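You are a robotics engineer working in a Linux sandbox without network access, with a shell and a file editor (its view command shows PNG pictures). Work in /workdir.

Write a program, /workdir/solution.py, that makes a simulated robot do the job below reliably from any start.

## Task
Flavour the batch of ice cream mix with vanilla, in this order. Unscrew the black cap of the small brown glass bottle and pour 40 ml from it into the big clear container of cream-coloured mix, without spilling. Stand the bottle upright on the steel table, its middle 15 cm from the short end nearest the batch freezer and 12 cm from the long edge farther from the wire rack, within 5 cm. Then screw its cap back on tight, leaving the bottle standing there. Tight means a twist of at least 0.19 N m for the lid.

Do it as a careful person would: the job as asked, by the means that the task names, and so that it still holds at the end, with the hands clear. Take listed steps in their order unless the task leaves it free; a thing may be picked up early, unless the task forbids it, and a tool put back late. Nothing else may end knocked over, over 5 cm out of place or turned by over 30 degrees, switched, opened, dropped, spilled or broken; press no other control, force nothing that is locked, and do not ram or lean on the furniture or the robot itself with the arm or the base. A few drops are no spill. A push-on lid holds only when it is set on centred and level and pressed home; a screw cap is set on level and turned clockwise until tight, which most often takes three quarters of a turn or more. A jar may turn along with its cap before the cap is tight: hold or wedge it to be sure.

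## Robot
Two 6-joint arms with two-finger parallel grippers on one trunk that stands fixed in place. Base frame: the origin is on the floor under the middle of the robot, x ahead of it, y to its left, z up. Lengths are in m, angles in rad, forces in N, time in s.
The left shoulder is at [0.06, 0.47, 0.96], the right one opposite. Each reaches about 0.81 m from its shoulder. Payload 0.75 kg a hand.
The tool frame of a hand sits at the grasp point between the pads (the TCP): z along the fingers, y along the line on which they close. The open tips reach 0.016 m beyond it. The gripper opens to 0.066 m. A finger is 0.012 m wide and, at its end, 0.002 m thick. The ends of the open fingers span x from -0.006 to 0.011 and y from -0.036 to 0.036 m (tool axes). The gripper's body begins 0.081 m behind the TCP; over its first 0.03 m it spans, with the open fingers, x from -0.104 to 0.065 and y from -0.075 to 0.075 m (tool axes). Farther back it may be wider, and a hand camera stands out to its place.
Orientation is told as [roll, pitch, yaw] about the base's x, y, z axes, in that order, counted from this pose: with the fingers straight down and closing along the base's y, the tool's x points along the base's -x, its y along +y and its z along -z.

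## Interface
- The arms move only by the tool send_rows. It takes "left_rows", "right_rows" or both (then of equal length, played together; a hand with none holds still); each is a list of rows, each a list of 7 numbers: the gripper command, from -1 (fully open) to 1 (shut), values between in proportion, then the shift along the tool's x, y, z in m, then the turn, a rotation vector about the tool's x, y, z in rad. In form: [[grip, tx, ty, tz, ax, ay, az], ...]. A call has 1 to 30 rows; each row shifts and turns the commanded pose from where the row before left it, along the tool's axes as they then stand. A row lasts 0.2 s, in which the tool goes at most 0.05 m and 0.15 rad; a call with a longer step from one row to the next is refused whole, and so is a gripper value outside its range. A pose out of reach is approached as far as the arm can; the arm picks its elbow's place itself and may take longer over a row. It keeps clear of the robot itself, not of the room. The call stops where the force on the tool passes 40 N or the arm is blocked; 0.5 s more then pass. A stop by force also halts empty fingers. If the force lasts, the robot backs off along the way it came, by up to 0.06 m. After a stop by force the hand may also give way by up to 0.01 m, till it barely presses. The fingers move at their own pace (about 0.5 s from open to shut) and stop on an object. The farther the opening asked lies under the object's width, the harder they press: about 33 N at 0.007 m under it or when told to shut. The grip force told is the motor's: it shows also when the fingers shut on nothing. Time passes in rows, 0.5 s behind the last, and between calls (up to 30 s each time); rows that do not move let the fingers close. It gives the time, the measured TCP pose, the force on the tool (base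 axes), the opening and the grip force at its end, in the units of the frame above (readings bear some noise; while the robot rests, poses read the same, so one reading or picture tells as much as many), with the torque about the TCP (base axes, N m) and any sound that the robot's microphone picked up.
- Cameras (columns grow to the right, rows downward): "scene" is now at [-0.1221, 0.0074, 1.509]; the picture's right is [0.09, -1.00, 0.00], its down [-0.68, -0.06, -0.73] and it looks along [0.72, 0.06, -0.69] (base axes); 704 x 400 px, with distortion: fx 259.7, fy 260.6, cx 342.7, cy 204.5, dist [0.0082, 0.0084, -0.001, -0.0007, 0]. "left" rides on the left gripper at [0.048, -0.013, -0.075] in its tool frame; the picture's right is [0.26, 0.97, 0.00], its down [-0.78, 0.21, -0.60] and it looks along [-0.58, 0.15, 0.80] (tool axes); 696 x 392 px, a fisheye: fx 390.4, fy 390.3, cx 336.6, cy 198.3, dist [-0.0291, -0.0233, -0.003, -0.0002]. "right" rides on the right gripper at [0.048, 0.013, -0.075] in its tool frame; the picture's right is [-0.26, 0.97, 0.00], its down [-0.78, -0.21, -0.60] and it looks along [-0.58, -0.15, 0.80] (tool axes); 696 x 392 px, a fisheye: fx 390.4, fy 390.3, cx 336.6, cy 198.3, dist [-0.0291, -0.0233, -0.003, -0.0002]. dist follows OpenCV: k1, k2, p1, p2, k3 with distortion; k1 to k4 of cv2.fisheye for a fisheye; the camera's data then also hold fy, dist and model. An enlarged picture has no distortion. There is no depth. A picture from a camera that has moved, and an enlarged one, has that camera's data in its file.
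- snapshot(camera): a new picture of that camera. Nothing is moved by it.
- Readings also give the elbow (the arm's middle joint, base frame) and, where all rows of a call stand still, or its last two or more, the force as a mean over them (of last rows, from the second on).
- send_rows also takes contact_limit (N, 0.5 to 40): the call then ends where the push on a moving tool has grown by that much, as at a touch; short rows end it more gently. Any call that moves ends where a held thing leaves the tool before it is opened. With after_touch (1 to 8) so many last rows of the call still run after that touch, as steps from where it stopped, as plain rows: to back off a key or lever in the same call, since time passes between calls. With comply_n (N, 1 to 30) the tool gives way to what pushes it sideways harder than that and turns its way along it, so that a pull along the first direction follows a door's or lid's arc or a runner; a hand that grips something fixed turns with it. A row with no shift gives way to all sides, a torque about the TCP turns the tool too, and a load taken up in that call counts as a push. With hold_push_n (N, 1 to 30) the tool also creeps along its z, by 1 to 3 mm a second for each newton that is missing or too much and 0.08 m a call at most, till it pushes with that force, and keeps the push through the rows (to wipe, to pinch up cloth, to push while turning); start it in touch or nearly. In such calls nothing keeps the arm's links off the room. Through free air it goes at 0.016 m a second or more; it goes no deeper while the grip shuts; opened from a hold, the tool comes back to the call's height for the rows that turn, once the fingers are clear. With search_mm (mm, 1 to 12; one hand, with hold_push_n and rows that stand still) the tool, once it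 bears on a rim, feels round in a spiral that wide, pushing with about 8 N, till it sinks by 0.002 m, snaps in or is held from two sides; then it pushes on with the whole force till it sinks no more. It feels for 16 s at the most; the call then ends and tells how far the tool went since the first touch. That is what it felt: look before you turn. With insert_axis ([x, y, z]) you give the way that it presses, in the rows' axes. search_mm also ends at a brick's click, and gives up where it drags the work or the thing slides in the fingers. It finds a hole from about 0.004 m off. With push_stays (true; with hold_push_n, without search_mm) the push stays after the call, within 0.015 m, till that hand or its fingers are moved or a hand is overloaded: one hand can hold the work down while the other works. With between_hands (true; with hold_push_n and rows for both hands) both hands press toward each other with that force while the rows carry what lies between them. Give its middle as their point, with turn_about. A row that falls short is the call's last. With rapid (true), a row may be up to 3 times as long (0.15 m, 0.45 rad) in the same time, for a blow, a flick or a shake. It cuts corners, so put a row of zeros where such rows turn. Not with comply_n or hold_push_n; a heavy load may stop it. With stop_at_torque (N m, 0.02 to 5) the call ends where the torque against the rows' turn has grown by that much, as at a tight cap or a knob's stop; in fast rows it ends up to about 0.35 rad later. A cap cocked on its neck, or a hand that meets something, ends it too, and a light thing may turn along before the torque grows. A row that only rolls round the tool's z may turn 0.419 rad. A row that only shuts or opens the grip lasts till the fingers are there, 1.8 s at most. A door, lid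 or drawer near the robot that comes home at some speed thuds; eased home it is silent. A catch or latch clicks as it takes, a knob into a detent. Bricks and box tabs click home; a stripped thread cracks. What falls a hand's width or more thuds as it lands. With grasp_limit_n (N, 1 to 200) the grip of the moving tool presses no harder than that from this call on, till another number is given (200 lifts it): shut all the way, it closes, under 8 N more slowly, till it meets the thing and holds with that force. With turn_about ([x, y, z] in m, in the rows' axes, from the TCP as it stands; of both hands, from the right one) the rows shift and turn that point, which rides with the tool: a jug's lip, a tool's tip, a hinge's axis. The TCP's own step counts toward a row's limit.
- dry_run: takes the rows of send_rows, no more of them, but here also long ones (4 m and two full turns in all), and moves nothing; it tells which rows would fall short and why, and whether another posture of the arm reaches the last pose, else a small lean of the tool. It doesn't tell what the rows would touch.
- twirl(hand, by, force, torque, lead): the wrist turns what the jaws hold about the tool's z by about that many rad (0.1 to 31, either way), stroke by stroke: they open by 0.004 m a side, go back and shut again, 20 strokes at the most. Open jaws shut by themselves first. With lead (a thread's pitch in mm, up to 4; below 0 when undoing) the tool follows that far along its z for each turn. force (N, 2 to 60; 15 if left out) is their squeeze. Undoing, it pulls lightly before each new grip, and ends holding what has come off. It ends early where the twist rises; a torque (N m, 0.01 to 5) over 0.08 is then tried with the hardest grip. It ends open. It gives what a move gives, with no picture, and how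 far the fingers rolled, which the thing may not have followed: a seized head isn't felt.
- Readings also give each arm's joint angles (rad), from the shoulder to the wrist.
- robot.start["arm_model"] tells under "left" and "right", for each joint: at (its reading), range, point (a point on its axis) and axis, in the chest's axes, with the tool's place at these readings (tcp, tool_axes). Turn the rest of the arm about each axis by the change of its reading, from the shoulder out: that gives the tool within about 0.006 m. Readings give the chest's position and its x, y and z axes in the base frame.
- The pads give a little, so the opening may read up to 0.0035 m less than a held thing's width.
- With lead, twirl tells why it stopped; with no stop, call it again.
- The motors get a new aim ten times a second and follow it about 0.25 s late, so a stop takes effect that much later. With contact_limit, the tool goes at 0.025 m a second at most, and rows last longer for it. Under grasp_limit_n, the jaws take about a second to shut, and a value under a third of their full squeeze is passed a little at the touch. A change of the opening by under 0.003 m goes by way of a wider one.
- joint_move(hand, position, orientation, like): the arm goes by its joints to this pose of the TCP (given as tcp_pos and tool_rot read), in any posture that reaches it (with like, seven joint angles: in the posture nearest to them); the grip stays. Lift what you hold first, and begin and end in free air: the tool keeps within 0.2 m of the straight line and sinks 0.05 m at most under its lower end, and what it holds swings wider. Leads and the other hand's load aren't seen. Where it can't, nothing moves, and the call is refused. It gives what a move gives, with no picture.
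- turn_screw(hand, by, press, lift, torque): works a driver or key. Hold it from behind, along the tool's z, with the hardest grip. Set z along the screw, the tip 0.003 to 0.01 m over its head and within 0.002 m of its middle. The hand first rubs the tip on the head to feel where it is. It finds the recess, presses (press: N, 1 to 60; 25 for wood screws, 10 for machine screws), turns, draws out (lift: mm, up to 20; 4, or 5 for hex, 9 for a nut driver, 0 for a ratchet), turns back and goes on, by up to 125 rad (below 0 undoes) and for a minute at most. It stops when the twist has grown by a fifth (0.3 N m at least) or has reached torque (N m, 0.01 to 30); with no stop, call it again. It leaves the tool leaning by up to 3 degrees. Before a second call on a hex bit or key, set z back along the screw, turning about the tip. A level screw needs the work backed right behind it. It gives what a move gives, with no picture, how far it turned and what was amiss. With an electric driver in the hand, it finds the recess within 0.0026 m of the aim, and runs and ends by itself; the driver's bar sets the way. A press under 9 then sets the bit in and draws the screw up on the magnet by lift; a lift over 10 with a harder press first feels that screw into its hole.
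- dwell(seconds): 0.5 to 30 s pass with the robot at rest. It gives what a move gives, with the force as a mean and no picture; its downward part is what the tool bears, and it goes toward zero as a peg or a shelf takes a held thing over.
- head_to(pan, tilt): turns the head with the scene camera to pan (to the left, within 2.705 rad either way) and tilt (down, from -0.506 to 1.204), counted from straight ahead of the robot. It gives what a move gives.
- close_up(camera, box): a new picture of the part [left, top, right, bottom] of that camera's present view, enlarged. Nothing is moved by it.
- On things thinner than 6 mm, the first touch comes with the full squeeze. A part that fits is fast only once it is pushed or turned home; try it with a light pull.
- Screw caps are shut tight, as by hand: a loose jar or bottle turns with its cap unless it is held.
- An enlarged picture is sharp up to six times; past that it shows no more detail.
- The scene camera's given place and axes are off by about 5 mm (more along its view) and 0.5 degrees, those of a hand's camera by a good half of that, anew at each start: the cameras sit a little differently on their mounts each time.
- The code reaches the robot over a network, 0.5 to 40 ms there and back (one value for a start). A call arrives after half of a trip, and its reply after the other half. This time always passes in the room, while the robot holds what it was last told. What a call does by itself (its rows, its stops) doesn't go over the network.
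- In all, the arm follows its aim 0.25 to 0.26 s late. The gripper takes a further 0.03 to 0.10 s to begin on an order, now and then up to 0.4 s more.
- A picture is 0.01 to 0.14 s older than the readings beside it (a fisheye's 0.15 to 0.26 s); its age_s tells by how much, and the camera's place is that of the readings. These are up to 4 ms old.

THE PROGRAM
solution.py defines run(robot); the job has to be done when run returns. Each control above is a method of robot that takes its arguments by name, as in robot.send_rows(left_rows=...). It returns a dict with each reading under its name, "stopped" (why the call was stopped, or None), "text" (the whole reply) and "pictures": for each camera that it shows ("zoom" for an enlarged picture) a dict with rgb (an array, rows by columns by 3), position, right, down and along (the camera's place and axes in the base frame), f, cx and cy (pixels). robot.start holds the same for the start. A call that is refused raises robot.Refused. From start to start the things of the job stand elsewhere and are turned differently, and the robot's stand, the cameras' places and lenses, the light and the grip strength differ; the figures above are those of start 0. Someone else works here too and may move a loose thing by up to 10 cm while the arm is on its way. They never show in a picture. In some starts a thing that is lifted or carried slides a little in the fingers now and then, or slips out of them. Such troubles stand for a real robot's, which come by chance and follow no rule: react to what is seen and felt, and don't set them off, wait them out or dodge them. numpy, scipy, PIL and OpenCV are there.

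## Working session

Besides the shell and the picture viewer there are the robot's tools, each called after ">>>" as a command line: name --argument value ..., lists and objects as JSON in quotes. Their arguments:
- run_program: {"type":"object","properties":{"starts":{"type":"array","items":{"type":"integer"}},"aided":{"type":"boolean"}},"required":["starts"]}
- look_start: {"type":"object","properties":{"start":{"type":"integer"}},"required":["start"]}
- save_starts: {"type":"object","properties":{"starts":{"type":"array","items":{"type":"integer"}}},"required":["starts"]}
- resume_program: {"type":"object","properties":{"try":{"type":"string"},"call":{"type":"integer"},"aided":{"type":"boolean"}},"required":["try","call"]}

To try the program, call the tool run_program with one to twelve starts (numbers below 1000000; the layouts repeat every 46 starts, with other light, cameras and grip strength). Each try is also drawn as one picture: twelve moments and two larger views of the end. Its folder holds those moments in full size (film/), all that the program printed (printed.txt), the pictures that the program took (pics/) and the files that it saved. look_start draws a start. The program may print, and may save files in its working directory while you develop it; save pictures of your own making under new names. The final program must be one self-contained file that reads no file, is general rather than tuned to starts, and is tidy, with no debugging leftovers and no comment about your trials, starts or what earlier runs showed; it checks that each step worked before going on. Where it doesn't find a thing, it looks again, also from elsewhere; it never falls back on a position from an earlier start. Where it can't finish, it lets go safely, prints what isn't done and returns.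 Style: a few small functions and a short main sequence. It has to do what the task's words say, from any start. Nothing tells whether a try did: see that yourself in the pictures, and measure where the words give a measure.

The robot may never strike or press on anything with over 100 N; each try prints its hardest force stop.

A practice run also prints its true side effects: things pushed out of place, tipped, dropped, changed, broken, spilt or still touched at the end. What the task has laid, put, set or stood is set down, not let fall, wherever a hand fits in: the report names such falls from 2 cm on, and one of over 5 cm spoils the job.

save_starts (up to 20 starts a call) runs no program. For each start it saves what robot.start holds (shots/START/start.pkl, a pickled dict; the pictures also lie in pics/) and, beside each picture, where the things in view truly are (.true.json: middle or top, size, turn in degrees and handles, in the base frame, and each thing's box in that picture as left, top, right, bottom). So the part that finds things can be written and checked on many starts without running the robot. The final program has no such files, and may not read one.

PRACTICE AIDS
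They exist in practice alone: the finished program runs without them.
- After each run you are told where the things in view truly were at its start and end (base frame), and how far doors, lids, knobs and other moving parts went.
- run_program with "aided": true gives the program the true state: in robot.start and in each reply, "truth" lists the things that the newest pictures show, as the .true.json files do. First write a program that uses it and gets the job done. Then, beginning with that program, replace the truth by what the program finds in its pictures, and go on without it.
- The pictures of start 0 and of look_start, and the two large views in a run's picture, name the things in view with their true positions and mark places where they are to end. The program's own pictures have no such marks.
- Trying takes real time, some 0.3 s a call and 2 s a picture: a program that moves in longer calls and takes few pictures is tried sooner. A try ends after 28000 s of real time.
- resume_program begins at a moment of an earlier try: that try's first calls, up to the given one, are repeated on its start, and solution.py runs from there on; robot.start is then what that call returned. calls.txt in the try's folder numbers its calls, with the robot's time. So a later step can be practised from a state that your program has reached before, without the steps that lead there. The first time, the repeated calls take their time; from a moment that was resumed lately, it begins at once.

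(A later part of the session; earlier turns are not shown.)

View /tmp/m.png

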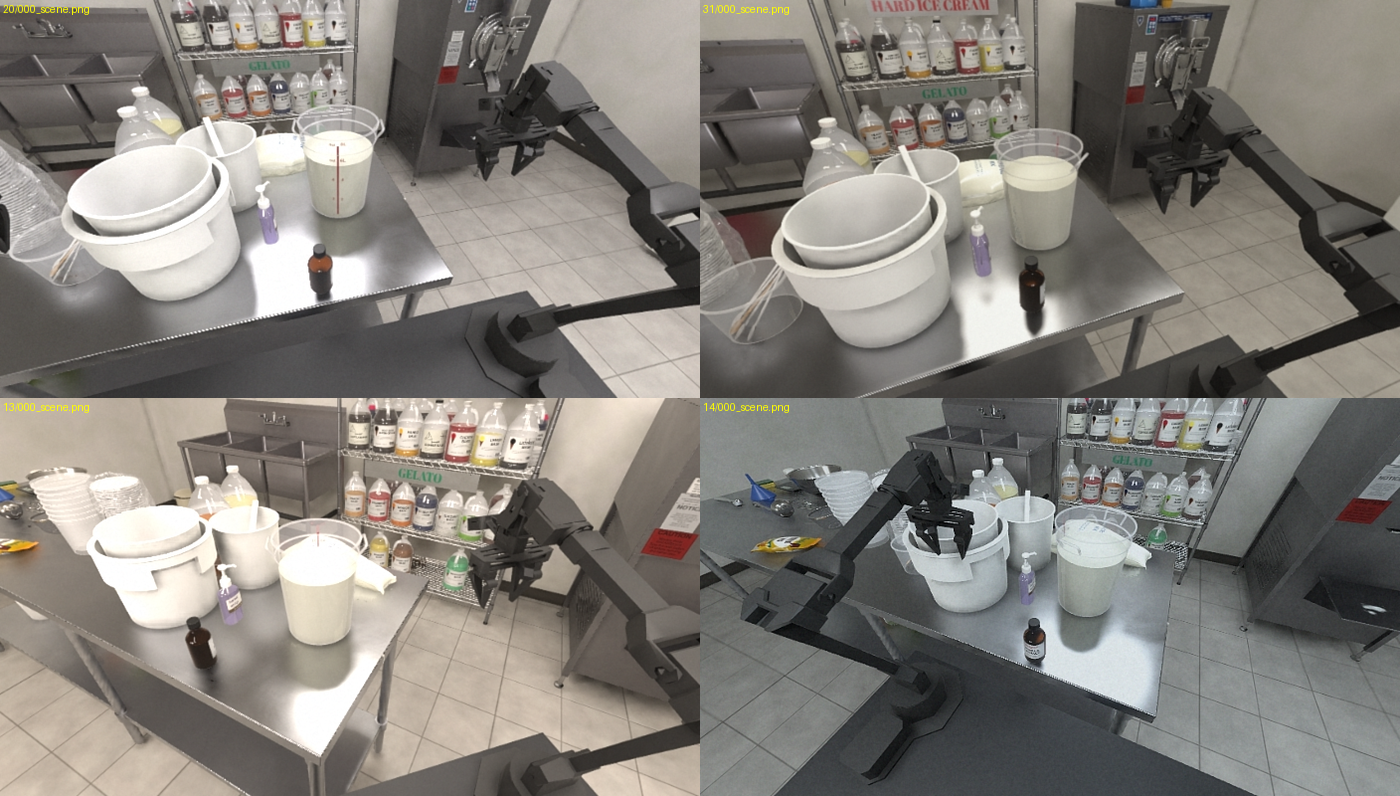

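>>> run_program --starts '[1,4,2,6]' --aided true

```text
start 1: the program ran to its end; ended at 763 s after 578 calls; force stops 0; side effects: none; picture: runs/032_start1/film.png
truly, at the start (base frame, m): vanilla extract bottle middle [0.32, -0.126, 0.957], turned -124.0 degrees; clear mix container middle [0.563, -0.253, 1.032], turned -171.0 degrees; big white pail middle [0.45, 0.321, 1.007], turned -20.0 degrees; tall white ice cream tub middle [0.45, 0.321, 1.027], turned -90.0 degrees; white tasting spoon middle [0.471, 0.561, 0.951], turned -50.0 degrees; white tasting spoon middle [0.48, 0.578, 0.946], turned -58.0 degrees; caramel-stained tasting spoon middle [0.491, 0.586, 0.943], turned -66.0 degrees; tub of tasting spoons middle [0.49, 0.588, 0.946], turned -90.0 degrees; white tasting spoon middle [0.504, 0.589, 0.946], turned -74.0 degrees; white tasting spoon middle [0.524, 0.585, 0.952], turned -81.0 degrees; lid middle [0.32, -0.126, 1.021], turned -124.0 degrees; soap pump middle [0.479, 0.1, 1.066], slid to -0.0 (shut 0.0, open 0.013); lid middle [0.745, 0.428, 1.183], turned -80.0 degrees
truly, at the end (base frame, m): vanilla extract bottle middle [0.35, -0.195, 0.957], turned 139.0 degrees; clear mix container middle [0.563, -0.253, 1.032], turned -171.0 degrees; big white pail middle [0.45, 0.321, 1.007], turned -20.0 degrees; tall white ice cream tub middle [0.45, 0.321, 1.027], turned -90.0 degrees; lid middle [0.35, -0.195, 1.021], turned 137.0 degrees; lid middle [0.745, 0.428, 1.183], turned -80.0 degrees; soap pump middle [0.479, 0.1, 1.066], slid to -0.0 (shut 0.0, open 0.013)
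truly, parts that move: soap pump slides from 0 (shut) to 13 (open) mm: -0 at the start, -0 to -0 on the way, -0 at the end
uch_down r -0.0058 at [0.3516, -0.1979, 1.033] (7)
[724.6 #555]   fit 80 set_cap neck q 0.96 foot [0.3515, -0.2029, 0.8903] d mm [0.3, 1.5, -4.1] axis [0.003, 0.036, 0.999]
[725.9 #557]   fit 81 look_at_load cap q 0.66 foot [-0.0009, -0.0003, 0.0193] d mm [-0.8, -0.1, 0.8] axis [0.003, 0.008, -1.0]
[732.1 #558]   twist 3.01 -> turn -0.19 z 1.0312 T 0.07 w 0.0270 
[733.3 #559]   set_grip r -0.3 w 0.0429 F 0 (1)
[735.6 #560]   twist -3.00 -> turn 2.79 z 1.0209 T 0.00 w 0.0429 
[737.1 #561]   settle r [0.351, -0.199, 1.031] err [0.4, 0.5, 1.3] [0.2, -0.2, -0.1] q [0.76, 0.16, 0.0, 1.46, -0.03, 1.56, -2.77] F19 (1)
[738.3 #562]   set_grip r 1.0 w 0.0273 F 33 (1)
[738.3 #563]   STOPPED send_rows stopped in row 15 (right hand): the torque grew by the amount asked; the commanded pose is now the measured one
[742.0 #563]   twist 2.98 -> turn 1.10 z 1.0322 T -0.40 w 0.0273 True
[742.0 #563] SNUG  
[742.8 #564]   twist 0.03 -> turn 1.10 z 1.0321 T -0.07 w 0.0273 
[743.5 #565]   twist 0.03 -> turn 1.09 z 1.0320 T 0.27 w 0.0273 
[744.2 #566]   twist 0.03 -> turn 1.07 z 1.0319 T 0.44 w 0.0273 
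[745.0 #567]   twist 0.03 -> turn 1.04 z 1.0319 T 0.52 w 0.0273 
[745.7 #568]   twist 0.03 -> turn 1.02 z 1.0320 T 0.54 w 0.0273 
[745.7 #568] LET_GO
[746.9 #569]   set_grip r -1.0 w 0.0659 F 0 (1)
[748.6 #570]   settle r [0.351, -0.196, 1.114] err [0.1, 0.1, -0.7] [0.1, 0.3, 0.3] q [0.75, 0.16, 0.0, 1.18, 0.0, 1.8, -0.99] F13 (1)
[749.6 #571]   swing r [0.278, -0.264, 1.204] err [5.8, 4.6, -12.3] [-1.4, 1.5, 0.1] q [0.75, -0.05, 0.0, 1.18, 0.0, 2.05, -0.99] F10 (1)
[751.9 #572]   swing r [0.323, -0.224, 1.34] err [5.5, 4.9, -8.6] [-1.2, 1.1, 0.1] q [0.75, -0.52, 0.0, 1.65, 0.0, 0.68, -0.01] F16 (1)
[753.2 #573]   swing r [0.404, -0.364, 1.34] err [6.7, 4.1, -8.7] [-0.4, 1.3, 0.4] q [0.3, -0.52, 0.0, 1.65, 0.01, 0.68, -0.01] F12 (1)
[754.3 #574]   set_grip l -1.0 w 0.0659 F 0 (1)
[756.5 #575]   settle l [0.344, -0.156, 0.965] err [0.5, 1.5, -19.0] [1.5, 0.5, -0.1] q [1.14, 0.69, 0.0, 1.41, 0.0, -0.24, 0.06] F23 (1)
[759.2 #576]   settle l [0.288, -0.033, 1.001] err [-0.2, -0.4, 6.5] [-0.8, 0.3, 0.3] q [1.15, 0.21, 0.0, 2.02, 0.02, -0.41, 0.06] F16 (1)
[761.1 #577]   swing l [0.208, 0.142, 1.34] err [3.7, -8.3, -14.5] [1.9, 0.9, -0.2] q [1.14, -0.52, 0.0, 1.66, 0.01, 0.68, -0.01] F8 (1)
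[762.8 #578]   swing l [0.404, 0.364, 1.34] err [7.5, -3.7, -10.2] [0.5, 1.6, -0.4] q [0.3, -0.52, 0.0, 1.66, 0.01, 0.68, -0.01] F7 (1)
Poured 38 ml; the bottle stands at its place, its cap tight.

start 4: the program ran to its end; ended at 327 s after 250 calls; force stops 0; side effects: vanilla extract broken; spilled 200 ml or g; something was spilt; picture: runs/032_start4/film.png
truly, at the start (base frame, m): vanilla extract bottle middle [0.3, 0.229, 0.957], turned -139.0 degrees; clear mix container middle [0.572, 0.122, 1.032], turned 146.0 degrees; soap pump middle [0.479, 0.35, 1.066], slid to -0.0 (shut 0.0, open 0.013); big white pail middle [0.45, 0.571, 1.007], turned -20.0 degrees; tall white ice cream tub middle [0.45, 0.571, 1.027], turned -90.0 degrees; lid middle [0.3, 0.229, 1.021], turned -139.0 degrees; lilac hand soap middle [0.475, 0.353, 0.965], turned 2.0 degrees; white spatula middle [0.716, 0.471, 1.011], turned -70.0 degrees; short white ice cream tub middle [0.7, 0.465, 0.998], turned -90.0 degrees
truly, at the end (base frame, m): vanilla extract bottle middle [9.503, -11.103, -60.012], turned 28.0 degrees; clear mix container middle [0.572, 0.122, 1.032], turned 146.0 degrees; soap pump middle [0.479, 0.35, 1.066], slid to -0.0 (shut 0.0, open 0.013); lilac hand soap middle [0.475, 0.353, 0.965], turned 2.0 degrees; big white pail middle [0.45, 0.571, 1.007], turned -20.0 degrees; tall white ice cream tub middle [0.45, 0.571, 1.027], turned -90.0 degrees
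truly, parts that move: soap pump slides from 0 (shut) to 13 (open) mm: -0 at the start, -0 to -0 on the way, -0 at the end
ot [0.3275, 0.1826, 0.8901] d mm [8.1, -17.7, -0.0] axis [-0.0, -0.0, 1.0]
[300.9 #226]   find_bottle 0.32 [0.359, 0.354, 0.89]
[300.9 #227]   fit 30 spot open q 0.29 foot [0.3575, 0.3508, 0.89] d mm [-1.7, -3.2, 0.0] axis [0.0, 0.0, 1.0]
Could not pour the vanilla: the bottle is not to be seen standing.
[300.9 #227] LET_GO
[304.6 #228]   set_grip l -1.0 w 0.0660 F 0 (1)
[305.5 #229]   set_grip r -1.0 w 0.0660 F 0 (1)
[305.5 #229] POUR
        TRUE vanilla [9.503, -11.103, -60.012] yaw 28.0 tilt 100
        TRUE clear m [0.572, 0.122, 1.032] yaw 146.0 tilt 0
[305.5 #230]   find_container 1.43 [0.564, 0.123, 0.89]
        TRUE vanilla [9.503, -11.103, -60.012] yaw 28.0 tilt 100
        TRUE clear m [0.572, 0.122, 1.032] yaw 146.0 tilt 0
[305.5 #232]   fit 31 spot open q 0.04 foot [0.3272, 0.182, 0.8901] d mm [7.7, -18.3, -0.0] axis [0.0, 0.0, 1.0]
[305.5 #232]   find_bottle 0.32 [0.359, 0.354, 0.89]
[305.5 #233]   fit 32 spot open q 0.31 foot [0.3575, 0.3506, 0.89] d mm [-1.7, -3.3, -0.0] axis [0.0, -0.0, 1.0]
        TRUE vanilla [9.503, -11.103, -60.012] yaw 28.0 tilt 100
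        TRUE clear m [0.572, 0.122, 1.032] yaw 146.0 tilt 0
[311.3 #237]   fit 33 spot open q 0.00 foot [0.3094, 0.2146, 0.89] d mm [-10.1, 14.3, -0.0] axis [0.0, -0.0, 1.0]
[311.3 #237]   find_bottle 0.34 [0.363, 0.354, 0.89]
[311.3 #238]   fit 34 spot open q 0.26 foot [0.3547, 0.3511, 0.89] d mm [-8.2, -2.5, -0.0] axis [-0.0, -0.0, 1.0]
        TRUE vanilla [9.503, -11.103, -60.012] yaw 28.0 tilt 100
        TRUE clear m [0.572, 0.122, 1.032] yaw 146.0 tilt 0
[316.6 #242]   fit 35 spot open q 0.07 foot [0.3231, 0.1785, 0.8901] d mm [3.6, -21.8, -0.0] axis [0.0, -0.0, 1.0]
[316.6 #242]   find_bottle 0.33 [0.356, 0.351, 0.89]
[316.6 #243]   fit 36 spot open q 0.28 foot [0.3563, 0.3534, 0.89] d mm [0.6, 2.6, 0.0] axis [-0.0, 0.0, 1.0]
        TRUE vanilla [9.503, -11.103, -60.012] yaw 28.0 tilt 100
        TRUE clear m [0.572, 0.122, 1.032] yaw 146.0 tilt 0
[322.1 #247]   fit 37 spot open q 0.07 foot [0.3261, 0.1781, 0.8901] d mm [6.6, -22.2, -0.0] axis [-0.0, 0.0, 1.0]
[322.1 #247]   find_bottle 0.34 [0.357, 0.352, 0.89]
[322.1 #248]   fit 38 spot open q 0.33 foot [0.3559, 0.3494, 0.89] d mm [-0.9, -2.6, 0.0] axis [-0.0, 0.001, 1.0]
Could not pour the vanilla: the bottle is not to be seen standing.
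[322.1 #248] LET_GO
[325.8 #249]   set_grip l -1.0 w 0.0660 F 0 (1)
[326.7 #250]   set_grip r -1.0 w 0.0660 F 0 (1)
Not done: pour the vanilla, stand the bottle at its place, screw the cap on

start 2: the program ran to its end; ended at 628 s after 477 calls; force stops 0; side effects: none; picture: runs/032_start2/film.png
truly, at the start (base frame, m): vanilla extract bottle middle [0.341, 0.038, 0.957], turned -92.0 degrees; clear mix container middle [0.568, -0.102, 1.032], turned 88.0 degrees; big white pail middle [0.5, 0.321, 1.007], turned -20.0 degrees; tall white ice cream tub middle [0.5, 0.321, 1.027], turned -90.0 degrees; white tasting spoon middle [0.521, 0.561, 0.951], turned -50.0 degrees; white tasting spoon middle [0.53, 0.578, 0.946], turned -58.0 degrees; caramel-stained tasting spoon middle [0.541, 0.586, 0.943], turned -66.0 degrees; tub of tasting spoons middle [0.54, 0.588, 0.946], turned -90.0 degrees; white tasting spoon middle [0.554, 0.589, 0.946], turned -74.0 degrees; white tasting spoon middle [0.574, 0.585, 0.952], turned -81.0 degrees; soap pump middle [0.529, 0.1, 1.066], slid to -0.0 (shut 0.0, open 0.013)
truly, at the end (base frame, m): vanilla extract bottle middle [0.377, -0.202, 0.957], turned 164.0 degrees; clear mix container middle [0.568, -0.102, 1.032], turned 88.0 degrees; big white pail middle [0.5, 0.321, 1.007], turned -20.0 degrees; tall white ice cream tub middle [0.5, 0.321, 1.027], turned -90.0 degrees; lid middle [0.377, -0.202, 1.021], turned 164.0 degrees; soap pump middle [0.529, 0.1, 1.066], slid to -0.0 (shut 0.0, open 0.013); lid middle [0.795, 0.428, 1.183], turned -80.0 degrees; white tasting spoon middle [0.521, 0.561, 0.951], turned -50.0 degrees
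truly, parts that move: soap pump slides from 0 (shut) to 13 (open) mm: -0 at the start, -0 to -0 on the way, -0 at the end
4.4 #454]   settle r [0.378, -0.2, 1.031] err [-1.2, -0.6, 1.0] [-0.3, 0.2, -0.2] q [0.72, 0.21, 0.0, 1.39, -0.03, 1.56, -2.77] F14 (1)
[595.5 #455]   set_grip r 1.0 w 0.0274 F 34 (1)
[599.6 #456]   twist 2.08 -> turn 0.71 z 1.0311 T 0.06 w 0.0274 
[600.8 #457]   set_grip r -0.3 w 0.0434 F 0 (1)
[602.7 #458]   twist -2.10 -> turn 2.79 z 1.0308 T -0.01 w 0.0434 
[602.7 #458]   settle r [0.378, -0.2, 1.031] err [0.5, 0.3, -0.3] [0.0, 0.0, 0.0] q [0.72, 0.22, 0.0, 1.39, -0.02, 1.56, -2.78] F3 (0)
[603.8 #459]   set_grip r 1.0 w 0.0269 F 33 (1)
[603.8 #460]   STOPPED send_rows stopped in row 5 (right hand): the torque grew by the amount asked; the commanded pose is now the measured one
[605.6 #460]   twist 2.10 -> turn 2.32 z 1.0306 T -0.29 w 0.0269 True
[605.6 #460] SNUG  
[606.3 #461]   twist 0.03 -> turn 2.32 z 1.0306 T 0.08 w 0.0269 
[607.1 #462]   twist 0.03 -> turn 2.31 z 1.0306 T 0.45 w 0.0269 
[607.8 #463]   twist 0.03 -> turn 2.28 z 1.0306 T 0.43 w 0.0269 
[608.5 #464]   twist 0.03 -> turn 2.25 z 1.0306 T 0.42 w 0.0269 
[609.3 #465]   twist 0.03 -> turn 2.22 z 1.0306 T 0.44 w 0.0269 
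[610.0 #466]   twist 0.03 -> turn 2.20 z 1.0306 T 0.61 w 0.0269 
[610.7 #467]   twist 0.03 -> turn 2.18 z 1.0307 T 0.69 w 0.0269 
[610.7 #467] LET_GO
[612.3 #468]   set_grip r -1.0 w 0.0659 F 0 (1)
[614.0 #469]   settle r [0.378, -0.201, 1.114] err [-1.7, -1.0, 8.3] [0.7, -0.8, -2.4] q [0.7, 0.22, 0.0, 1.08, 0.0, 1.83, -2.13] F18 (1)
[615.1 #470]   swing r [0.289, -0.276, 1.204] err [6.5, 5.6, -8.3] [-0.8, 0.8, -0.1] q [0.7, -0.05, 0.0, 1.16, 0.0, 2.05, -2.13] F17 (1)
[617.4 #471]   swing r [0.335, -0.237, 1.34] err [6.1, 4.8, -9.1] [-1.4, 1.2, 0.0] q [0.7, -0.52, 0.0, 1.65, -0.0, 0.68, -0.0] F15 (1)
[618.5 #472]   swing r [0.404, -0.364, 1.34] err [6.5, 3.8, -9.5] [-0.4, 1.5, 0.2] q [0.3, -0.52, 0.0, 1.65, 0.0, 0.68, 0.0] F7 (1)
[619.7 #473]   set_grip l -1.0 w 0.0659 F 0 (1)
[622.0 #474]   settle l [0.349, -0.167, 0.973] err [0.2, 0.9, -0.6] [0.4, 0.7, 0.4] q [1.14, 0.69, 0.0, 1.36, 0.03, -0.26, -0.03] F22 (1)
[624.7 #475]   settle l [0.292, -0.042, 1.001] err [-2.5, -0.1, 5.1] [-0.6, 0.1, -0.4] q [1.15, 0.26, 0.0, 2.0, -0.0, -0.49, 0.0] F16 (1)
[626.8 #476]   swing l [0.208, 0.142, 1.34] err [3.8, -7.6, -13.5] [1.7, 0.5, 0.1] q [1.15, -0.52, 0.0, 1.66, -0.01, 0.67, 0.0] F9 (1)
[628.5 #477]   swing l [0.404, 0.364, 1.34] err [3.5, -2.7, -8.5] [0.2, 1.1, -0.4] q [0.3, -0.53, 0.0, 1.66, 0.01, 0.67, -0.0] F5 (1)
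Poured 39 ml; the bottle stands at its place, its cap tight.

start 6: the program ran to its end; ended at 497 s after 385 calls; force stops 0; side effects: none; picture: runs/032_start6/film.png
truly, at the start (base frame, m): vanilla extract bottle middle [0.404, 0.088, 0.957], turned 174.0 degrees; clear mix container middle [0.569, 0.136, 1.032], turned 0.0 degrees; big white pail middle [0.45, 0.571, 1.007], turned -20.0 degrees; soap pump middle [0.479, 0.35, 1.066], slid to -0.0 (shut 0.0, open 0.013); tall white ice cream tub middle [0.45, 0.571, 1.027], turned -90.0 degrees; lilac hand soap middle [0.475, 0.353, 0.965], turned 2.0 degrees; lid middle [0.404, 0.088, 1.021], turned 174.0 degrees; white spatula middle [0.716, 0.471, 1.011], turned -70.0 degrees; white tasting spoon middle [0.471, 0.811, 0.951], turned -50.0 degrees; short white ice cream tub middle [0.7, 0.465, 0.998], turned -90.0 degrees
truly, at the end (base frame, m): vanilla extract bottle middle [0.354, 0.064, 0.957], turned 51.0 degrees; clear mix container middle [0.569, 0.136, 1.032], turned 0.0 degrees; soap pump middle [0.479, 0.35, 1.066], slid to -0.0 (shut 0.0, open 0.013); lilac hand soap middle [0.475, 0.353, 0.965], turned 2.0 degrees; big white pail middle [0.45, 0.571, 1.007], turned -20.0 degrees; tall white ice cream tub middle [0.45, 0.571, 1.027], turned -90.0 degrees; lid middle [0.354, 0.064, 1.021], turned 142.0 degrees
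truly, parts that move: soap pump slides from 0 (shut) to 13 (open) mm: -0 at the start, -0 to -0 on the way, -0 at the end
7 set_cap neck q 1.00 foot [0.3452, 0.057, 0.8936] d mm [-0.5, 0.8, 0.9] axis [0.029, 0.047, 0.998]
[459.1 #363]   fit 48 look_at_load cap q 0.67 foot [-0.0003, 0.0007, 0.0205] d mm [-0.1, 0.0, -0.1] axis [0.018, -0.005, -1.0]
[465.5 #364]   twist 3.20 -> turn -2.70 z 1.0348 T 0.06 w 0.0269 
[466.6 #365]   set_grip l -0.3 w 0.0428 F 0 (1)
[469.1 #366]   twist -3.20 -> turn 0.48 z 1.0363 T 0.02 w 0.0428 
[470.1 #367]   settle l [0.348, 0.064, 1.035] err [-0.3, -1.0, -1.5] [0.0, 0.1, 0.7] q [0.93, 0.49, 0.0, 0.95, 0.06, 1.66, 0.48] F22 (1)
[471.2 #368]   set_grip l 1.0 w 0.0269 F 33 (1)
[471.2 #369]   STOPPED send_rows stopped in row 13 (left hand): the torque grew by the amount asked; the commanded pose is now the measured one
[474.6 #369]   twist 3.19 -> turn -0.96 z 1.0328 T -0.32 w 0.0269 True
[474.6 #369] SNUG  
[475.4 #370]   twist 0.03 -> turn -0.96 z 1.0328 T 0.08 w 0.0269 
[476.1 #371]   twist 0.03 -> turn -0.97 z 1.0327 T 0.39 w 0.0269 
[476.8 #372]   twist 0.03 -> turn -1.00 z 1.0327 T 0.44 w 0.0269 
[477.6 #373]   twist 0.03 -> turn -1.03 z 1.0327 T 0.41 w 0.0269 
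[478.3 #374]   twist 0.03 -> turn -1.06 z 1.0327 T 0.49 w 0.0269 
[479.0 #375]   twist 0.03 -> turn -1.08 z 1.0327 T 0.59 w 0.0269 
[479.0 #375] LET_GO
[480.1 #376]   set_grip l -1.0 w 0.0660 F 0 (1)
[481.9 #377]   settle l [0.35, 0.065, 1.114] err [-1.0, 2.1, 14.6] [-1.2, -1.1, 0.3] q [0.95, 0.57, 0.0, 0.48, -0.0, 1.98, -1.12] F29 (1)
[483.4 #378]   swing l [0.234, 0.226, 1.204] err [5.1, -6.9, -9.0] [1.1, 0.8, -0.0] q [0.95, -0.05, 0.0, 1.17, -0.0, 2.05, -1.12] F19 (1)
[485.6 #379]   swing l [0.27, 0.177, 1.34] err [5.1, -6.9, -10.1] [1.5, 0.9, 0.1] q [0.95, -0.52, 0.0, 1.65, -0.0, 0.68, 0.0] F15 (1)
[487.1 #380]   swing l [0.404, 0.364, 1.34] err [7.7, -4.1, -9.1] [0.4, 1.6, -0.5] q [0.3, -0.52, 0.0, 1.65, 0.01, 0.68, -0.01] F11 (1)
[488.0 #381]   set_grip r -1.0 w 0.0660 F 0 (1)
[490.3 #382]   settle r [0.335, 0.037, 0.962] err [-0.3, -0.9, -1.2] [-0.7, 0.2, -0.0] q [1.07, 0.37, 0.0, 1.95, -0.02, -0.47, 0.03] F17 (1)
[493.0 #383]   settle r [0.272, -0.082, 0.998] err [-0.2, -1.3, 6.3] [1.1, -0.9, -0.3] q [1.07, -0.08, 0.0, 2.44, -0.02, -0.55, 0.02] F16 (1)
[495.1 #384]   swing r [0.234, -0.155, 1.34] err [4.6, 8.5, -15.2] [-1.6, 1.1, -0.1] q [1.07, -0.52, 0.0, 1.67, 0.0, 0.67, 0.0] F9 (1)
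[496.7 #385]   swing r [0.404, -0.364, 1.34] err [7.1, 3.7, -10.5] [-0.4, 1.6, 0.4] q [0.3, -0.52, 0.0, 1.66, 0.01, 0.67, -0.01] F9 (1)
Poured 38 ml; the bottle stands at its place, its cap tight.
```

```bash
cd /workdir; ./show 032_start4 | grep -v "down \[" | grep -m1 -B28 -A10 -E "STOPPED|Could" | cut -c1-190; for s in 1 2 6; do echo == $s; ./show 032_start$s "Could|REFUSED|STOPPED|tip aim|\] [A-Z_]+ *\$" | cut -c1-120 | grep -v "tip aim" | tr '\n' ' ' | sed 's/  */ /g'; echo; done
```

```text
[212.6 #160]   liquid_surface level 0.0794 up [-0.978, -0.054, -0.2] clear 0.28 vol 188.3
[215.5 #161]   twist 1.22 -> turn -1.50 z 1.2781 T 0.04 w 0.0462 
[217.2 #162]   twist 0.15 -> turn -1.53 z 1.2792 T -0.01 w 0.0462 
[223.2 #164]   twist -1.37 -> turn -0.03 z 1.2790 T -0.04 w 0.0462 
[223.2 #164]   tip aim 80.3 reached 79.0 poured before 6.4 (4)
        TRUE vanilla [0.583, 0.182, 1.24] yaw 82.0 tilt 15
[223.2 #165]   find_container 1.32 [0.569, 0.119, 0.89]
[223.2 #165]   settle l [0.586, 0.177, 1.279] err [0.0, 0.0, 0.0] [-0.1, -0.8, -0.1] q [0.51, 0.19, 0.0, 1.13, 0.0, 0.45, -0.01] F7 (0)
[224.8 #167]   fit 19 look_at_load open q 0.21 foot [0.0708, 0.0006, 0.0089] d mm [0.4, 0.6, -3.0] axis [-0.978, -0.003, -0.207]
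[224.8 #167]   liquid_surface level 0.0792 up [-0.978, -0.059, -0.199] clear 0.27 vol 187.8
[227.6 #168]   twist 1.25 -> turn -1.51 z 1.2795 T -0.04 w 0.0462 
[229.4 #169]   twist 0.15 -> turn -1.53 z 1.2807 T -0.01 w 0.0462 
[235.4 #171]   twist -1.40 -> turn -0.04 z 1.2823 T -0.05 w 0.0462 
[235.4 #171]   tip aim 81.9 reached 80.5 poured before 6.9 (4)
        TRUE vanilla [0.581, 0.18, 1.244] yaw 81.0 tilt 15
[235.4 #172]   find_container 1.34 [0.564, 0.115, 0.89]
[235.4 #172]   settle l [0.584, 0.176, 1.282] err [0.0, 0.0, 0.0] [-0.3, -1.1, 0.0] q [0.51, 0.19, 0.0, 1.12, 0.02, 0.45, -0.02] F15 (0)
[236.8 #174]   fit 20 look_at_load open q 0.21 foot [0.0702, -0.001, 0.0132] d mm [-0.2, -1.0, 1.3] axis [-0.978, 0.011, -0.21]
[236.8 #174]   liquid_surface level 0.0792 up [-0.978, -0.059, -0.199] clear 0.27 vol 187.8
[239.5 #175]   twist 1.28 -> turn -1.51 z 1.2822 T -0.01 w 0.0462 
[241.2 #176]   twist 0.15 -> turn -1.54 z 1.2830 T 0.01 w 0.0462 
[247.3 #178]   twist -1.43 -> turn -0.05 z 1.2830 T 0.02 w 0.0462 
[247.3 #178]   tip aim 83.4 reached 82.3 poured before 6.9 (4)
        TRUE vanilla [0.581, 0.181, 1.244] yaw 81.0 tilt 15
[247.3 #179]   find_container 1.28 [0.569, 0.119, 0.89]
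[252.1 #183]   settle l [0.584, 0.178, 1.283] err [0.4, -0.3, -2.4] [0.1, 0.3, -0.0] q [0.51, 0.19, 0.0, 1.11, -0.0, 0.49, 0.0] F27 (4)
[253.1 #185]   fit 21 look_at_load open q 0.22 foot [0.07, -0.0002, 0.0123] d mm [-0.4, -0.2, 0.4] axis [-0.979, 0.005, -0.205]
[253.1 #185]   liquid_surface level 0.0794 up [-0.978, -0.049, -0.2] clear 0.28 vol 188.3
Could not pour the vanilla: the vanilla does not run as it should.
[253.1 #185] LET_GO
[254.5 #186]   set_grip r -1.0 w 0.0660 F 0 (1)
[254.5 #186] STAND_BOTTLE left [0.342, 0.053, 0.89]
[254.5 #186]   settle l [0.584, 0.178, 1.28] err [0.0, 0.0, 0.0] [-0.0, -0.0, 0.0] q [0.51, 0.19, 0.0, 1.11, -0.0, 0.48, 0.0] F23 (0)
[254.5 #187]   STOPPED joint_move stopped (left hand): the held thing left the tool; the commanded pose is now the measured one
[254.5 #187]   SOUND crash
[255.8 #187] POUR
[255.8 #187] STAND_BOTTLE left [0.342, 0.053, 0.89]
[255.8 #187]   settle l [0.467, 0.243, 1.331] err [0.0, 0.0, 0.0] [0.0, -0.0, 0.0] q [0.51, -0.22, 0.0, 1.42, 0.0, 0.59, 0.0] F14 (0)
[256.9 #188]   swing l [0.375, 0.295, 1.34] err [6.8, -4.2, -5.9] [0.2, 0.7, -0.1] q [0.51, -0.52, 0.0, 1.65, 0.0, 0.67, 0.0] F13 (1)
== 1
[ 0.0 #0] LET_GO [ 11.4 #8] SURVEY [ 11.4 #10] UNSCREW [ 11.4 #13] GRIP_TOP [ 78.1 #53] LAY_CAP [107.0 #69] POUR [130.4 #89] DOSE [203.4 #152] DOSE [323.0 #238] DOSE [431.0 #320] DOSE [559.3 #414] STOPPED joint_move stopped (right hand): the held thing left the tool; the commanded pose is now the meas Could not pour the vanilla: the right arm was stopped: stopped (right hand): the held thing left the tool; the commanded [561.4 #414] LET_GO [566.9 #418] POUR [594.0 #441] DOSE [613.2 #458] STAND [641.1 #482] SCREW_ON [641.1 #482] STAND [641.1 #485] TAKE_CAP [697.8 #528] SET_CAP [738.3 #563] STOPPED send_rows stopped in row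 15 (right hand): the torque grew by the amount asked; the commanded pose [742.0 #563] SNUG [745.7 #568] LET_GO 
== 2
[ 0.0 #0] LET_GO [ 11.4 #8] SURVEY [ 11.4 #10] UNSCREW [ 60.4 #48] GRIP_TOP [125.2 #93] LAY_CAP [127.9 #96] STOPPED send_rows stopped in row 15 (right hand): the held thing left the tool; the commanded pose is now [152.4 #107] POUR [175.2 #128] DOSE [269.9 #201] DOSE [392.3 #293] DOSE [474.8 #347] STAND [497.2 #367] SCREW_ON [497.2 #367] STAND [497.2 #370] TAKE_CAP [543.2 #406] SET_CAP [603.8 #460] STOPPED send_rows stopped in row 5 (right hand): the torque grew by the amount asked; the commanded pose [605.6 #460] SNUG [610.7 #467] LET_GO 
== 6
[ 0.0 #0] LET_GO [ 11.3 #8] SURVEY [ 11.3 #10] UNSCREW [ 62.4 #49] GRIP_TOP [130.1 #99] LAY_CAP [159.8 #118] POUR [185.1 #141] DOSE [289.5 #207] STAND [314.6 #228] SCREW_ON [314.6 #228] STAND [314.6 #231] TAKE_CAP [359.4 #265] SET_CAP [471.2 #369] STOPPED send_rows stopped in row 13 (left hand): the torque grew by the amount asked; the commanded pose [474.6 #369] SNUG [479.0 #375] LET_GO 
```

```bash
cd /workdir; ./show 032_start4 | grep -v "down \[" | sed -n '/\] POUR/,/#160/p' | grep -v -E "find_cont|twist" | head -50 | cut -c1-170; ls runs/032_start4/*look_at_load.jpg
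```

```text
[156.1 #115] POUR
        TRUE vanilla [0.324, 0.203, 0.957] yaw 80.0 tilt 0
        TRUE vanilla [0.324, 0.203, 0.957] yaw 80.0 tilt 0
[156.1 #118]   fit 12 spot open q 0.98 foot [0.3195, 0.2003, 0.8901] d mm [2.7, -1.3, 0.0] axis [-0.003, -0.004, 1.0]
[156.1 #118]   label_bearing 20 (yaw 110)
[156.1 #118] LIFT_BOTTLE left
[156.1 #118] HOLD_BOTTLE left
[158.0 #119]   swing l [0.31, 0.211, 1.34] err [6.6, -3.9, -9.2] [1.2, 1.0, 0.3] q [0.8, -0.52, 0.0, 1.66, 0.0, 0.68, -0.0] F5 (1)
[160.8 #120]   swing l [0.223, 0.241, 1.084] err [0.2, -2.3, -3.1] [0.4, 0.3, -0.2] q [1.67, -0.6, 0.0, 2.57, 1.66, -1.21, -1.23] F11 (1)
[163.7 #122]   settle l [0.223, 0.241, 0.984] err [1.7, 3.1, 2.3] [0.1, -0.7, 0.3] q [1.68, -0.3, 0.0, 2.79, 1.46, -1.24, -0.68] F14 (2)
[164.7 #124]   fit 13 close_in open q 0.98 foot [0.3227, 0.1994, 0.8975] d mm [3.2, -0.9, 7.5] axis [0.011, -0.007, 1.0]
[166.6 #125]   settle l [0.273, 0.221, 0.982] err [-1.0, 1.0, 1.0] [-0.1, -0.4, -0.2] q [1.38, -0.22, 0.0, 2.72, 1.19, -1.04, -0.61] F11 (1)
[167.6 #127]   fit 14 close_in open q 0.89 foot [0.3217, 0.1998, 0.896] d mm [-0.9, 0.3, -1.5] axis [0.005, -0.006, 1.0]
[169.1 #128]   settle l [0.302, 0.208, 0.973] err [-1.2, 1.4, -0.2] [0.2, 0.1, -0.2] q [1.24, -0.11, 0.0, 2.66, 1.04, -0.99, -0.52] F12 (1)
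[170.1 #130]   fit 15 close_in open q 0.93 foot [0.3215, 0.1995, 0.8954] d mm [-0.2, -0.2, -0.6] axis [-0.001, -0.001, 1.0]
[175.4 #134]   settle l [0.324, 0.198, 0.967] err [-0.1, -0.4, -0.4] [0.5, -0.3, -0.3] q [1.16, -0.03, 0.0, 2.61, 0.92, -0.98, -0.46] F4 (4)
[176.5 #135]   set_grip l 1.0 w 0.0543 F 33 (1)
[176.5 #135]   liquid_surface level 0.0830 up [-0.001, -0.001, 1.0] clear 0.65 vol 197.2
[178.8 #136]   settle l [0.324, 0.198, 0.991] err [0.1, 0.5, 4.8] [0.5, -0.7, -0.1] q [1.16, -0.14, 0.0, 2.58, 1.01, -0.91, -0.61] F6 (1)
[180.8 #137]   settle l [0.324, 0.198, 0.996] err [0.2, -4.6, 0.9] [-2.0, 0.4, -0.4] q [0.8, -0.21, 0.0, 2.67, -0.02, -0.71, 0.01] F14 (1)
[183.0 #138]   swing l [0.311, 0.212, 1.34] err [8.2, -8.2, -20.8] [2.2, 1.8, 0.2] q [0.8, -0.52, 0.0, 1.68, -0.01, 0.67, 0.0] F13 (1)
[184.0 #139]   swing l [0.356, 0.265, 1.34] err [7.5, -7.1, -19.0] [1.8, 2.3, -0.3] q [0.61, -0.52, 0.0, 1.67, -0.0, 0.68, -0.0] F12 (1)
[184.0 #139] DOSE
        TRUE vanilla [0.357, 0.263, 1.284] yaw 77.0 tilt 14
        TRUE lid [0.26, 0.311, 0.897] yaw -164.0 tilt 0
[186.1 #141]   swing l [0.59, 0.175, 1.304] err [3.5, -2.4, -21.0] [1.3, 2.4, -0.2] q [0.51, 0.26, 0.0, 0.97, 0.01, 0.6, -0.01] F28 (1)
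[188.1 #143]   settle l [0.59, 0.175, 1.274] err [0.2, -0.0, -0.5] [-0.1, 0.1, 0.1] q [0.51, 0.21, 0.0, 1.11, 0.0, 0.46, 0.0] F28 (2)
        TRUE vanilla [0.586, 0.18, 1.235] yaw 82.0 tilt 15
[188.1 #144]   settle l [0.59, 0.175, 1.274] err [0.0, 0.0, 0.0] [-0.1, 0.1, 0.1] q [0.51, 0.21, 0.0, 1.11, 0.0, 0.46, 0.0] F28 (0)
[189.5 #146]   fit 16 look_at_load open q 0.23 foot [0.0697, -0.0008, 0.0122] d mm [-0.7, -0.8, 0.2] axis [-0.978, 0.011, -0.209]
[189.5 #146]   liquid_surface level 0.0810 up [-0.975, 0.059, -0.216] clear 0.26 vol 192.2
[199.6 #150]   tip aim 76.5 reached 75.6 poured before 0.0 (4)
        TRUE vanilla [0.584, 0.179, 1.236] yaw 82.0 tilt 15
[199.6 #151]   settle l [0.588, 0.174, 1.275] err [0.0, 0.0, 0.0] [0.1, -0.4, -0.4] q [0.51, 0.2, 0.0, 1.12, 0.02, 0.45, -0.02] F8 (0)
[201.1 #153]   fit 17 look_at_load open q 0.21 foot [0.0704, -0.001, 0.0125] d mm [-0.1, -1.0, 0.6] axis [-0.979, 0.012, -0.206]
[201.1 #153]   liquid_surface level 0.0796 up [-0.979, -0.044, -0.201] clear 0.28 vol 188.8
[211.2 #157]   tip aim 78.3 reached 77.3 poured before 5.9 (4)
        TRUE vanilla [0.584, 0.181, 1.238] yaw 82.0 tilt 15
[211.2 #158]   settle l [0.587, 0.177, 1.277] err [0.0, 0.0, 0.0] [0.1, -0.5, 0.4] q [0.51, 0.2, 0.0, 1.12, 0.0, 0.45, -0.01] F8 (0)
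[212.6 #160]   fit 18 look_at_load open q 0.22 foot [0.0701, -0.0001, 0.0127] d mm [-0.3, -0.1, 0.7] axis [-0.979, 0.004, -0.204]
[255.8 #187] POUR
[255.8 #187] STAND_BOTTLE left [0.342, 0.053, 0.89]
[255.8 #187]   settle l [0.467, 0.243, 1.331] err [0.0, 0.0, 0.0] [0.0, -0.0, 0.0] q [0.51, -0.22, 0.0, 1.42, 0.0, 0.59, 0.0] F14 (0)
[256.9 #188]   swing l [0.375, 0.295, 1.34] err [6.8, -4.2, -5.9] [0.2, 0.7, -0.1] q [0.51, -0.52, 0.0, 1.65, 0.0, 0.67, 0.0] F13 (1)
[258.2 #189]   swing l [0.262, 0.172, 1.34] err [5.9, -5.2, -8.2] [1.1, 0.9, 0.2] q [0.97, -0.52, 0.0, 1.65, 0.0, 0.68, -0.0] F10 (1)
[260.1 #190]   swing l [0.345, 0.049, 1.037] err [-0.5, -0.3, -1.8] [0.4, 0.5, -0.0] q [0.98, 0.04, 0.0, 2.17, 0.0, -0.42, 0.0] F7 (1)
[261.1 #192]   fit 22 look_at_load open q 0.19 foot [0.0726, -0.001, 0.0098] d mm [2.2, -1.0, -2.2] axis [-0.977, 0.017, -0.215]
[263.6 #193]   settle l [0.345, 0.049, 0.983] err [1.1, 0.4, 1.6] [-0.2, -0.3, -0.2] q [0.97, 0.17, 0.0, 2.23, -0.01, -0.62, 0.0] F7 (1)
[274.6 #202]   touch_down l -0.0289 at [0.3441, 0.0492, 0.9378] (9)
Could not pour the vanilla: the bottle does not meet the table.
runs/032_start4/f005_look_at_load.jpg
runs/032_start4/f016_look_at_load.jpg
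runs/032_start4/f017_look_at_load.jpg
runs/032_start4/f018_look_at_load.jpg
runs/032_start4/f019_look_at_load.jpg
runs/032_start4/f020_look_at_load.jpg
runs/032_start4/f021_look_at_load.jpg
runs/032_start4/f022_look_at_load.jpg
```

```bash
cd /workdir; ./show 032_start1 "look_at_load|tip aim|liquid_s|set_grip r 1|Could|SOUND|DOSE|STOPPED|STAND_B" | sed -n '2,70p' | cut -c1-135 | sed 's/d mm \[[^]]*\]//; s/up \[[^]]*\]//'; ./show 032_start1 | grep -B5 -A14 -m1 "left the tool" | cut -c1-170
```

```text
[ 59.8 #45]   set_grip r 1.0 w 0.0275 F 33 (1)
[123.9 #85]   set_grip r 1.0 w 0.0554 F 33 (1)
[123.9 #85]   liquid_surface level 0.0838  clear 0.54 vol 199.1
[130.4 #89] DOSE
[134.8 #95]   fit 11 look_at_load open q 0.87 foot [0.0724, 0.0015, 0.0132]  axis [-0.967, -0.018, -0.255]
[138.6 #100]   fit 12 look_at_load open q 0.87 foot [0.0718, 0.0016, 0.013]  axis [-0.967, -0.02, -0.255]
[138.6 #100]   liquid_surface level 0.0838  clear 0.62 vol 199.1
[149.1 #104]   tip aim 75.9 reached 75.6 poured before 0.0 (4)
[152.4 #109]   fit 13 look_at_load open q 0.88 foot [0.0731, 0.0001, 0.0131]  axis [-0.953, 0.005, -0.302]
[155.3 #113]   fit 14 look_at_load open q 0.91 foot [0.0731, -0.0001, 0.0134]  axis [-0.952, 0.008, -0.307]
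[155.3 #113] STAND_BOTTLE right [0.351, -0.204, 0.89]
[161.2 #118]   fit 15 look_at_load open q 0.84 foot [0.0746, -0.0012, 0.0154]  axis [-0.942, 0.025, -0.336]
[196.9 #148]   set_grip r 1.0 w 0.0548 F 33 (1)
[203.4 #152] DOSE
[207.7 #158]   fit 20 look_at_load open q 0.91 foot [0.0711, 0.0009, 0.0107]  axis [-0.974, -0.01, -0.224]
[209.5 #161]   fit 21 look_at_load open q 0.91 foot [0.0711, 0.0009, 0.0107]  axis [-0.974, -0.01, -0.224]
[209.5 #161]   liquid_surface level 0.0798  clear 0.65 vol 189.3
[220.2 #165]   tip aim 76.5 reached 76.5 poured before 9.8 (4)
[222.7 #169]   fit 22 look_at_load open q 0.94 foot [0.0709, 0.0009, 0.0108]  axis [-0.974, -0.01, -0.226]
[222.7 #169]   liquid_surface level 0.0768  clear 0.73 vol 181.9
[233.5 #173]   tip aim 78.2 reached 77.9 poured before 17.2 (4)
[235.1 #176]   fit 23 look_at_load open q 0.92 foot [0.0709, 0.0008, 0.0109]  axis [-0.974, -0.008, -0.228]
[235.1 #176]   liquid_surface level 0.0722  clear 0.75 vol 170.6
[245.9 #180]   tip aim 78.7 reached 77.9 poured before 28.6 (4)
[247.4 #183]   fit 24 look_at_load open q 0.90 foot [0.0747, 0.0006, 0.0071]  axis [-0.976, -0.003, -0.22]
[247.4 #183]   liquid_surface level 0.0712  clear 0.74 vol 168.1
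[258.1 #187]   tip aim 78.6 reached 78.0 poured before 31.0 (4)
[259.6 #190]   fit 25 look_at_load open q 0.91 foot [0.0748, 0.0005, 0.0072]  axis [-0.975, -0.002, -0.221]
[259.6 #190]   liquid_surface level 0.0714  clear 0.74 vol 168.6
[270.5 #194]   tip aim 79.0 reached 78.8 poured before 30.5 (4)
[271.9 #197]   fit 26 look_at_load open q 0.93 foot [0.078, 0.0008, 0.0064]  axis [-0.979, -0.006, -0.206]
[271.9 #197] STAND_BOTTLE right [0.351, -0.204, 0.89]
[277.9 #202]   fit 27 look_at_load open q 0.90 foot [0.0784, 0.0007, 0.0068]  axis [-0.978, -0.005, -0.208]
[316.7 #234]   set_grip r 1.0 w 0.0548 F 33 (1)
[323.0 #238] DOSE
[327.4 #244]   fit 32 look_at_load open q 0.86 foot [0.0727, 0.0006, 0.0117]  axis [-0.966, -0.004, -0.259]
[331.3 #249]   fit 33 look_at_load open q 0.87 foot [0.0724, 0.0005, 0.0118]  axis [-0.965, -0.004, -0.262]
[331.3 #249]   liquid_surface level 0.0700  clear 0.70 vol 165.1
[341.8 #253]   tip aim 77.9 reached 77.3 poured before 34.0 (4)
[343.2 #256]   fit 34 look_at_load open q 0.87 foot [0.0723, 0.0005, 0.0117]  axis [-0.966, -0.003, -0.26]
[343.2 #256]   liquid_surface level 0.0698  clear 0.69 vol 164.7
[354.1 #260]   tip aim 78.3 reached 77.9 poured before 34.5 (4)
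[355.6 #263]   fit 35 look_at_load open q 0.85 foot [0.0726, 0.0006, 0.0117]  axis [-0.959, -0.003, -0.285]
[359.2 #268]   fit 36 look_at_load open q 0.86 foot [0.0725, 0.0004, 0.012]  axis [-0.957, -0.001, -0.289]
[359.2 #268]   liquid_surface level 0.0698  clear 0.66 vol 164.7
[369.8 #272]   tip aim 78.6 reached 77.9 poured before 34.5 (4)
[371.4 #275]   fit 37 look_at_load open q 0.85 foot [0.0726, 0.0004, 0.012]  axis [-0.957, -0.001, -0.289]
[371.4 #275]   liquid_surface level 0.0696  clear 0.66 vol 164.2
[381.9 #279]   tip aim 78.9 reached 78.4 poured before 35.0 (4)
[383.5 #282]   fit 38 look_at_load open q 0.92 foot [0.0734, 0.0004, 0.0139]  axis [-0.946, 0.0, -0.324]
[383.5 #282] STAND_BOTTLE right [0.351, -0.204, 0.89]
[389.5 #287]   fit 39 look_at_load open q 0.83 foot [0.0736, 0.0005, 0.0139]  axis [-0.947, -0.0, -0.323]
[424.3 #316]   set_grip r 1.0 w 0.0551 F 34 (1)
[431.0 #320] DOSE
[435.3 #326]   fit 44 look_at_load open q 0.89 foot [0.0726, 0.0007, 0.0113]  axis [-0.97, -0.007, -0.245]
[439.2 #331]   fit 45 look_at_load open q 0.90 foot [0.0722, 0.0007, 0.0113]  axis [-0.969, -0.007, -0.246]
[439.2 #331]   liquid_surface level 0.0686  clear 0.68 vol 161.7
[449.7 #335]   tip aim 78.1 reached 77.8 poured before 37.4 (4)
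[451.1 #338]   fit 46 look_at_load open q 0.88 foot [0.0723, 0.0007, 0.0113]  axis [-0.969, -0.006, -0.246]
[451.1 #338]   liquid_surface level 0.0688  clear 0.68 vol 162.2
[462.0 #342]   tip aim 78.4 reached 78.0 poured before 36.9 (4)
[463.4 #345]   fit 47 look_at_load open q 0.92 foot [0.0724, 0.0006, 0.0115]  axis [-0.969, -0.005, -0.248]
[463.4 #345]   liquid_surface level 0.0688  clear 0.67 vol 162.2
[474.1 #349]   tip aim 78.7 reached 78.3 poured before 36.9 (4)
[475.5 #352]   fit 48 look_at_load open q 0.88 foot [0.0723, 0.0006, 0.0113]  axis [-0.97, -0.005, -0.245]
[475.5 #352]   liquid_surface level 0.0686  clear 0.67 vol 161.7
[486.0 #356]   tip aim 79.0 reached 78.1 poured before 37.4 (4)
[487.6 #359]   fit 49 look_at_load open q 0.86 foot [0.0732, 0.0004, 0.0113]  axis [-0.963, 0.0, -0.269]
[489.4 #362]   fit 50 look_at_load open q 0.88 foot [0.0732, 0.0003, 0.0114]  axis [-0.962, 0.001, -0.272]
[550.9 #407]   fit 57 close_in open q 0.87 foot [0.3477, -0.1964, 0.8851] d mm [-0.1, -0.1, -0.4] axis [0.022, 0.019, 1.0]
[554.8 #410]   settle r [0.351, -0.192, 0.956] err [-0.4, 0.7, 0.8] [0.4, 0.2, -0.0] q [0.51, 0.02, 0.0, 2.57, -0.72, -0.88, 0.38] F13 (3)
[556.4 #411]   set_grip r 1.0 w 0.0551 F 33 (1)
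[558.0 #412]   settle r [0.35, -0.192, 0.982] err [-0.9, -0.2, -6.8] [-0.6, 1.0, 0.2] q [0.51, -0.06, 0.0, 2.55, -0.8, -0.8, 0.49] F15 (1)
[559.3 #413]   settle r [0.349, -0.192, 0.976] err [3.9, 0.4, 3.7] [-0.1, -0.9, -0.5] q [0.76, -0.11, 0.0, 2.59, 0.02, -0.68, 0.01] F19 (1)
[559.3 #414]   STOPPED joint_move stopped (right hand): the held thing left the tool; the commanded pose is now the measured one
Could not pour the vanilla: the right arm was stopped: stopped (right hand): the held thing left the tool; the commanded pose is now the measured one.
[561.4 #414] LET_GO
[562.4 #415]   set_grip l -1.0 w 0.0659 F 0 (1)
[564.5 #416]   set_grip r -1.0 w 0.0656 F 0 (1)
[565.6 #417]   swing r [0.32, -0.221, 1.34] err [7.3, 5.8, -14.6] [-1.3, 1.5, -0.0] q [0.76, -0.52, 0.0, 1.67, 0.01, 0.67, -0.01] F10 (1)
[566.9 #418]   swing r [0.404, -0.364, 1.34] err [7.6, 3.9, -13.7] [-0.5, 1.9, 0.2] q [0.3, -0.52, 0.0, 1.66, -0.0, 0.67, 0.0] F6 (1)
[566.9 #418] POUR
        TRUE vanilla [0.356, -0.159, 0.957] yaw 136.0 tilt 0
[566.9 #419]   find_container 1.80 [0.566, -0.258, 0.89]
        TRUE vanilla [0.356, -0.159, 0.957] yaw 136.0 tilt 0
[566.9 #421]   fit 58 spot open q 0.20 foot [0.335, -0.2196, 0.89] d mm [-15.8, -17.2, -0.0] axis [0.0, 0.001, 1.0]
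[566.9 #421]   find_bottle 0.87 [0.362, -0.164, 0.89]
[566.9 #422]   fit 59 spot open q 0.86 foot [0.3588, -0.165, 0.89] d mm [-3.7, -1.2, 0.0] axis [0.001, 0.007, 1.0]
[566.9 #422]   label_bearing 47 (yaw 137)
```

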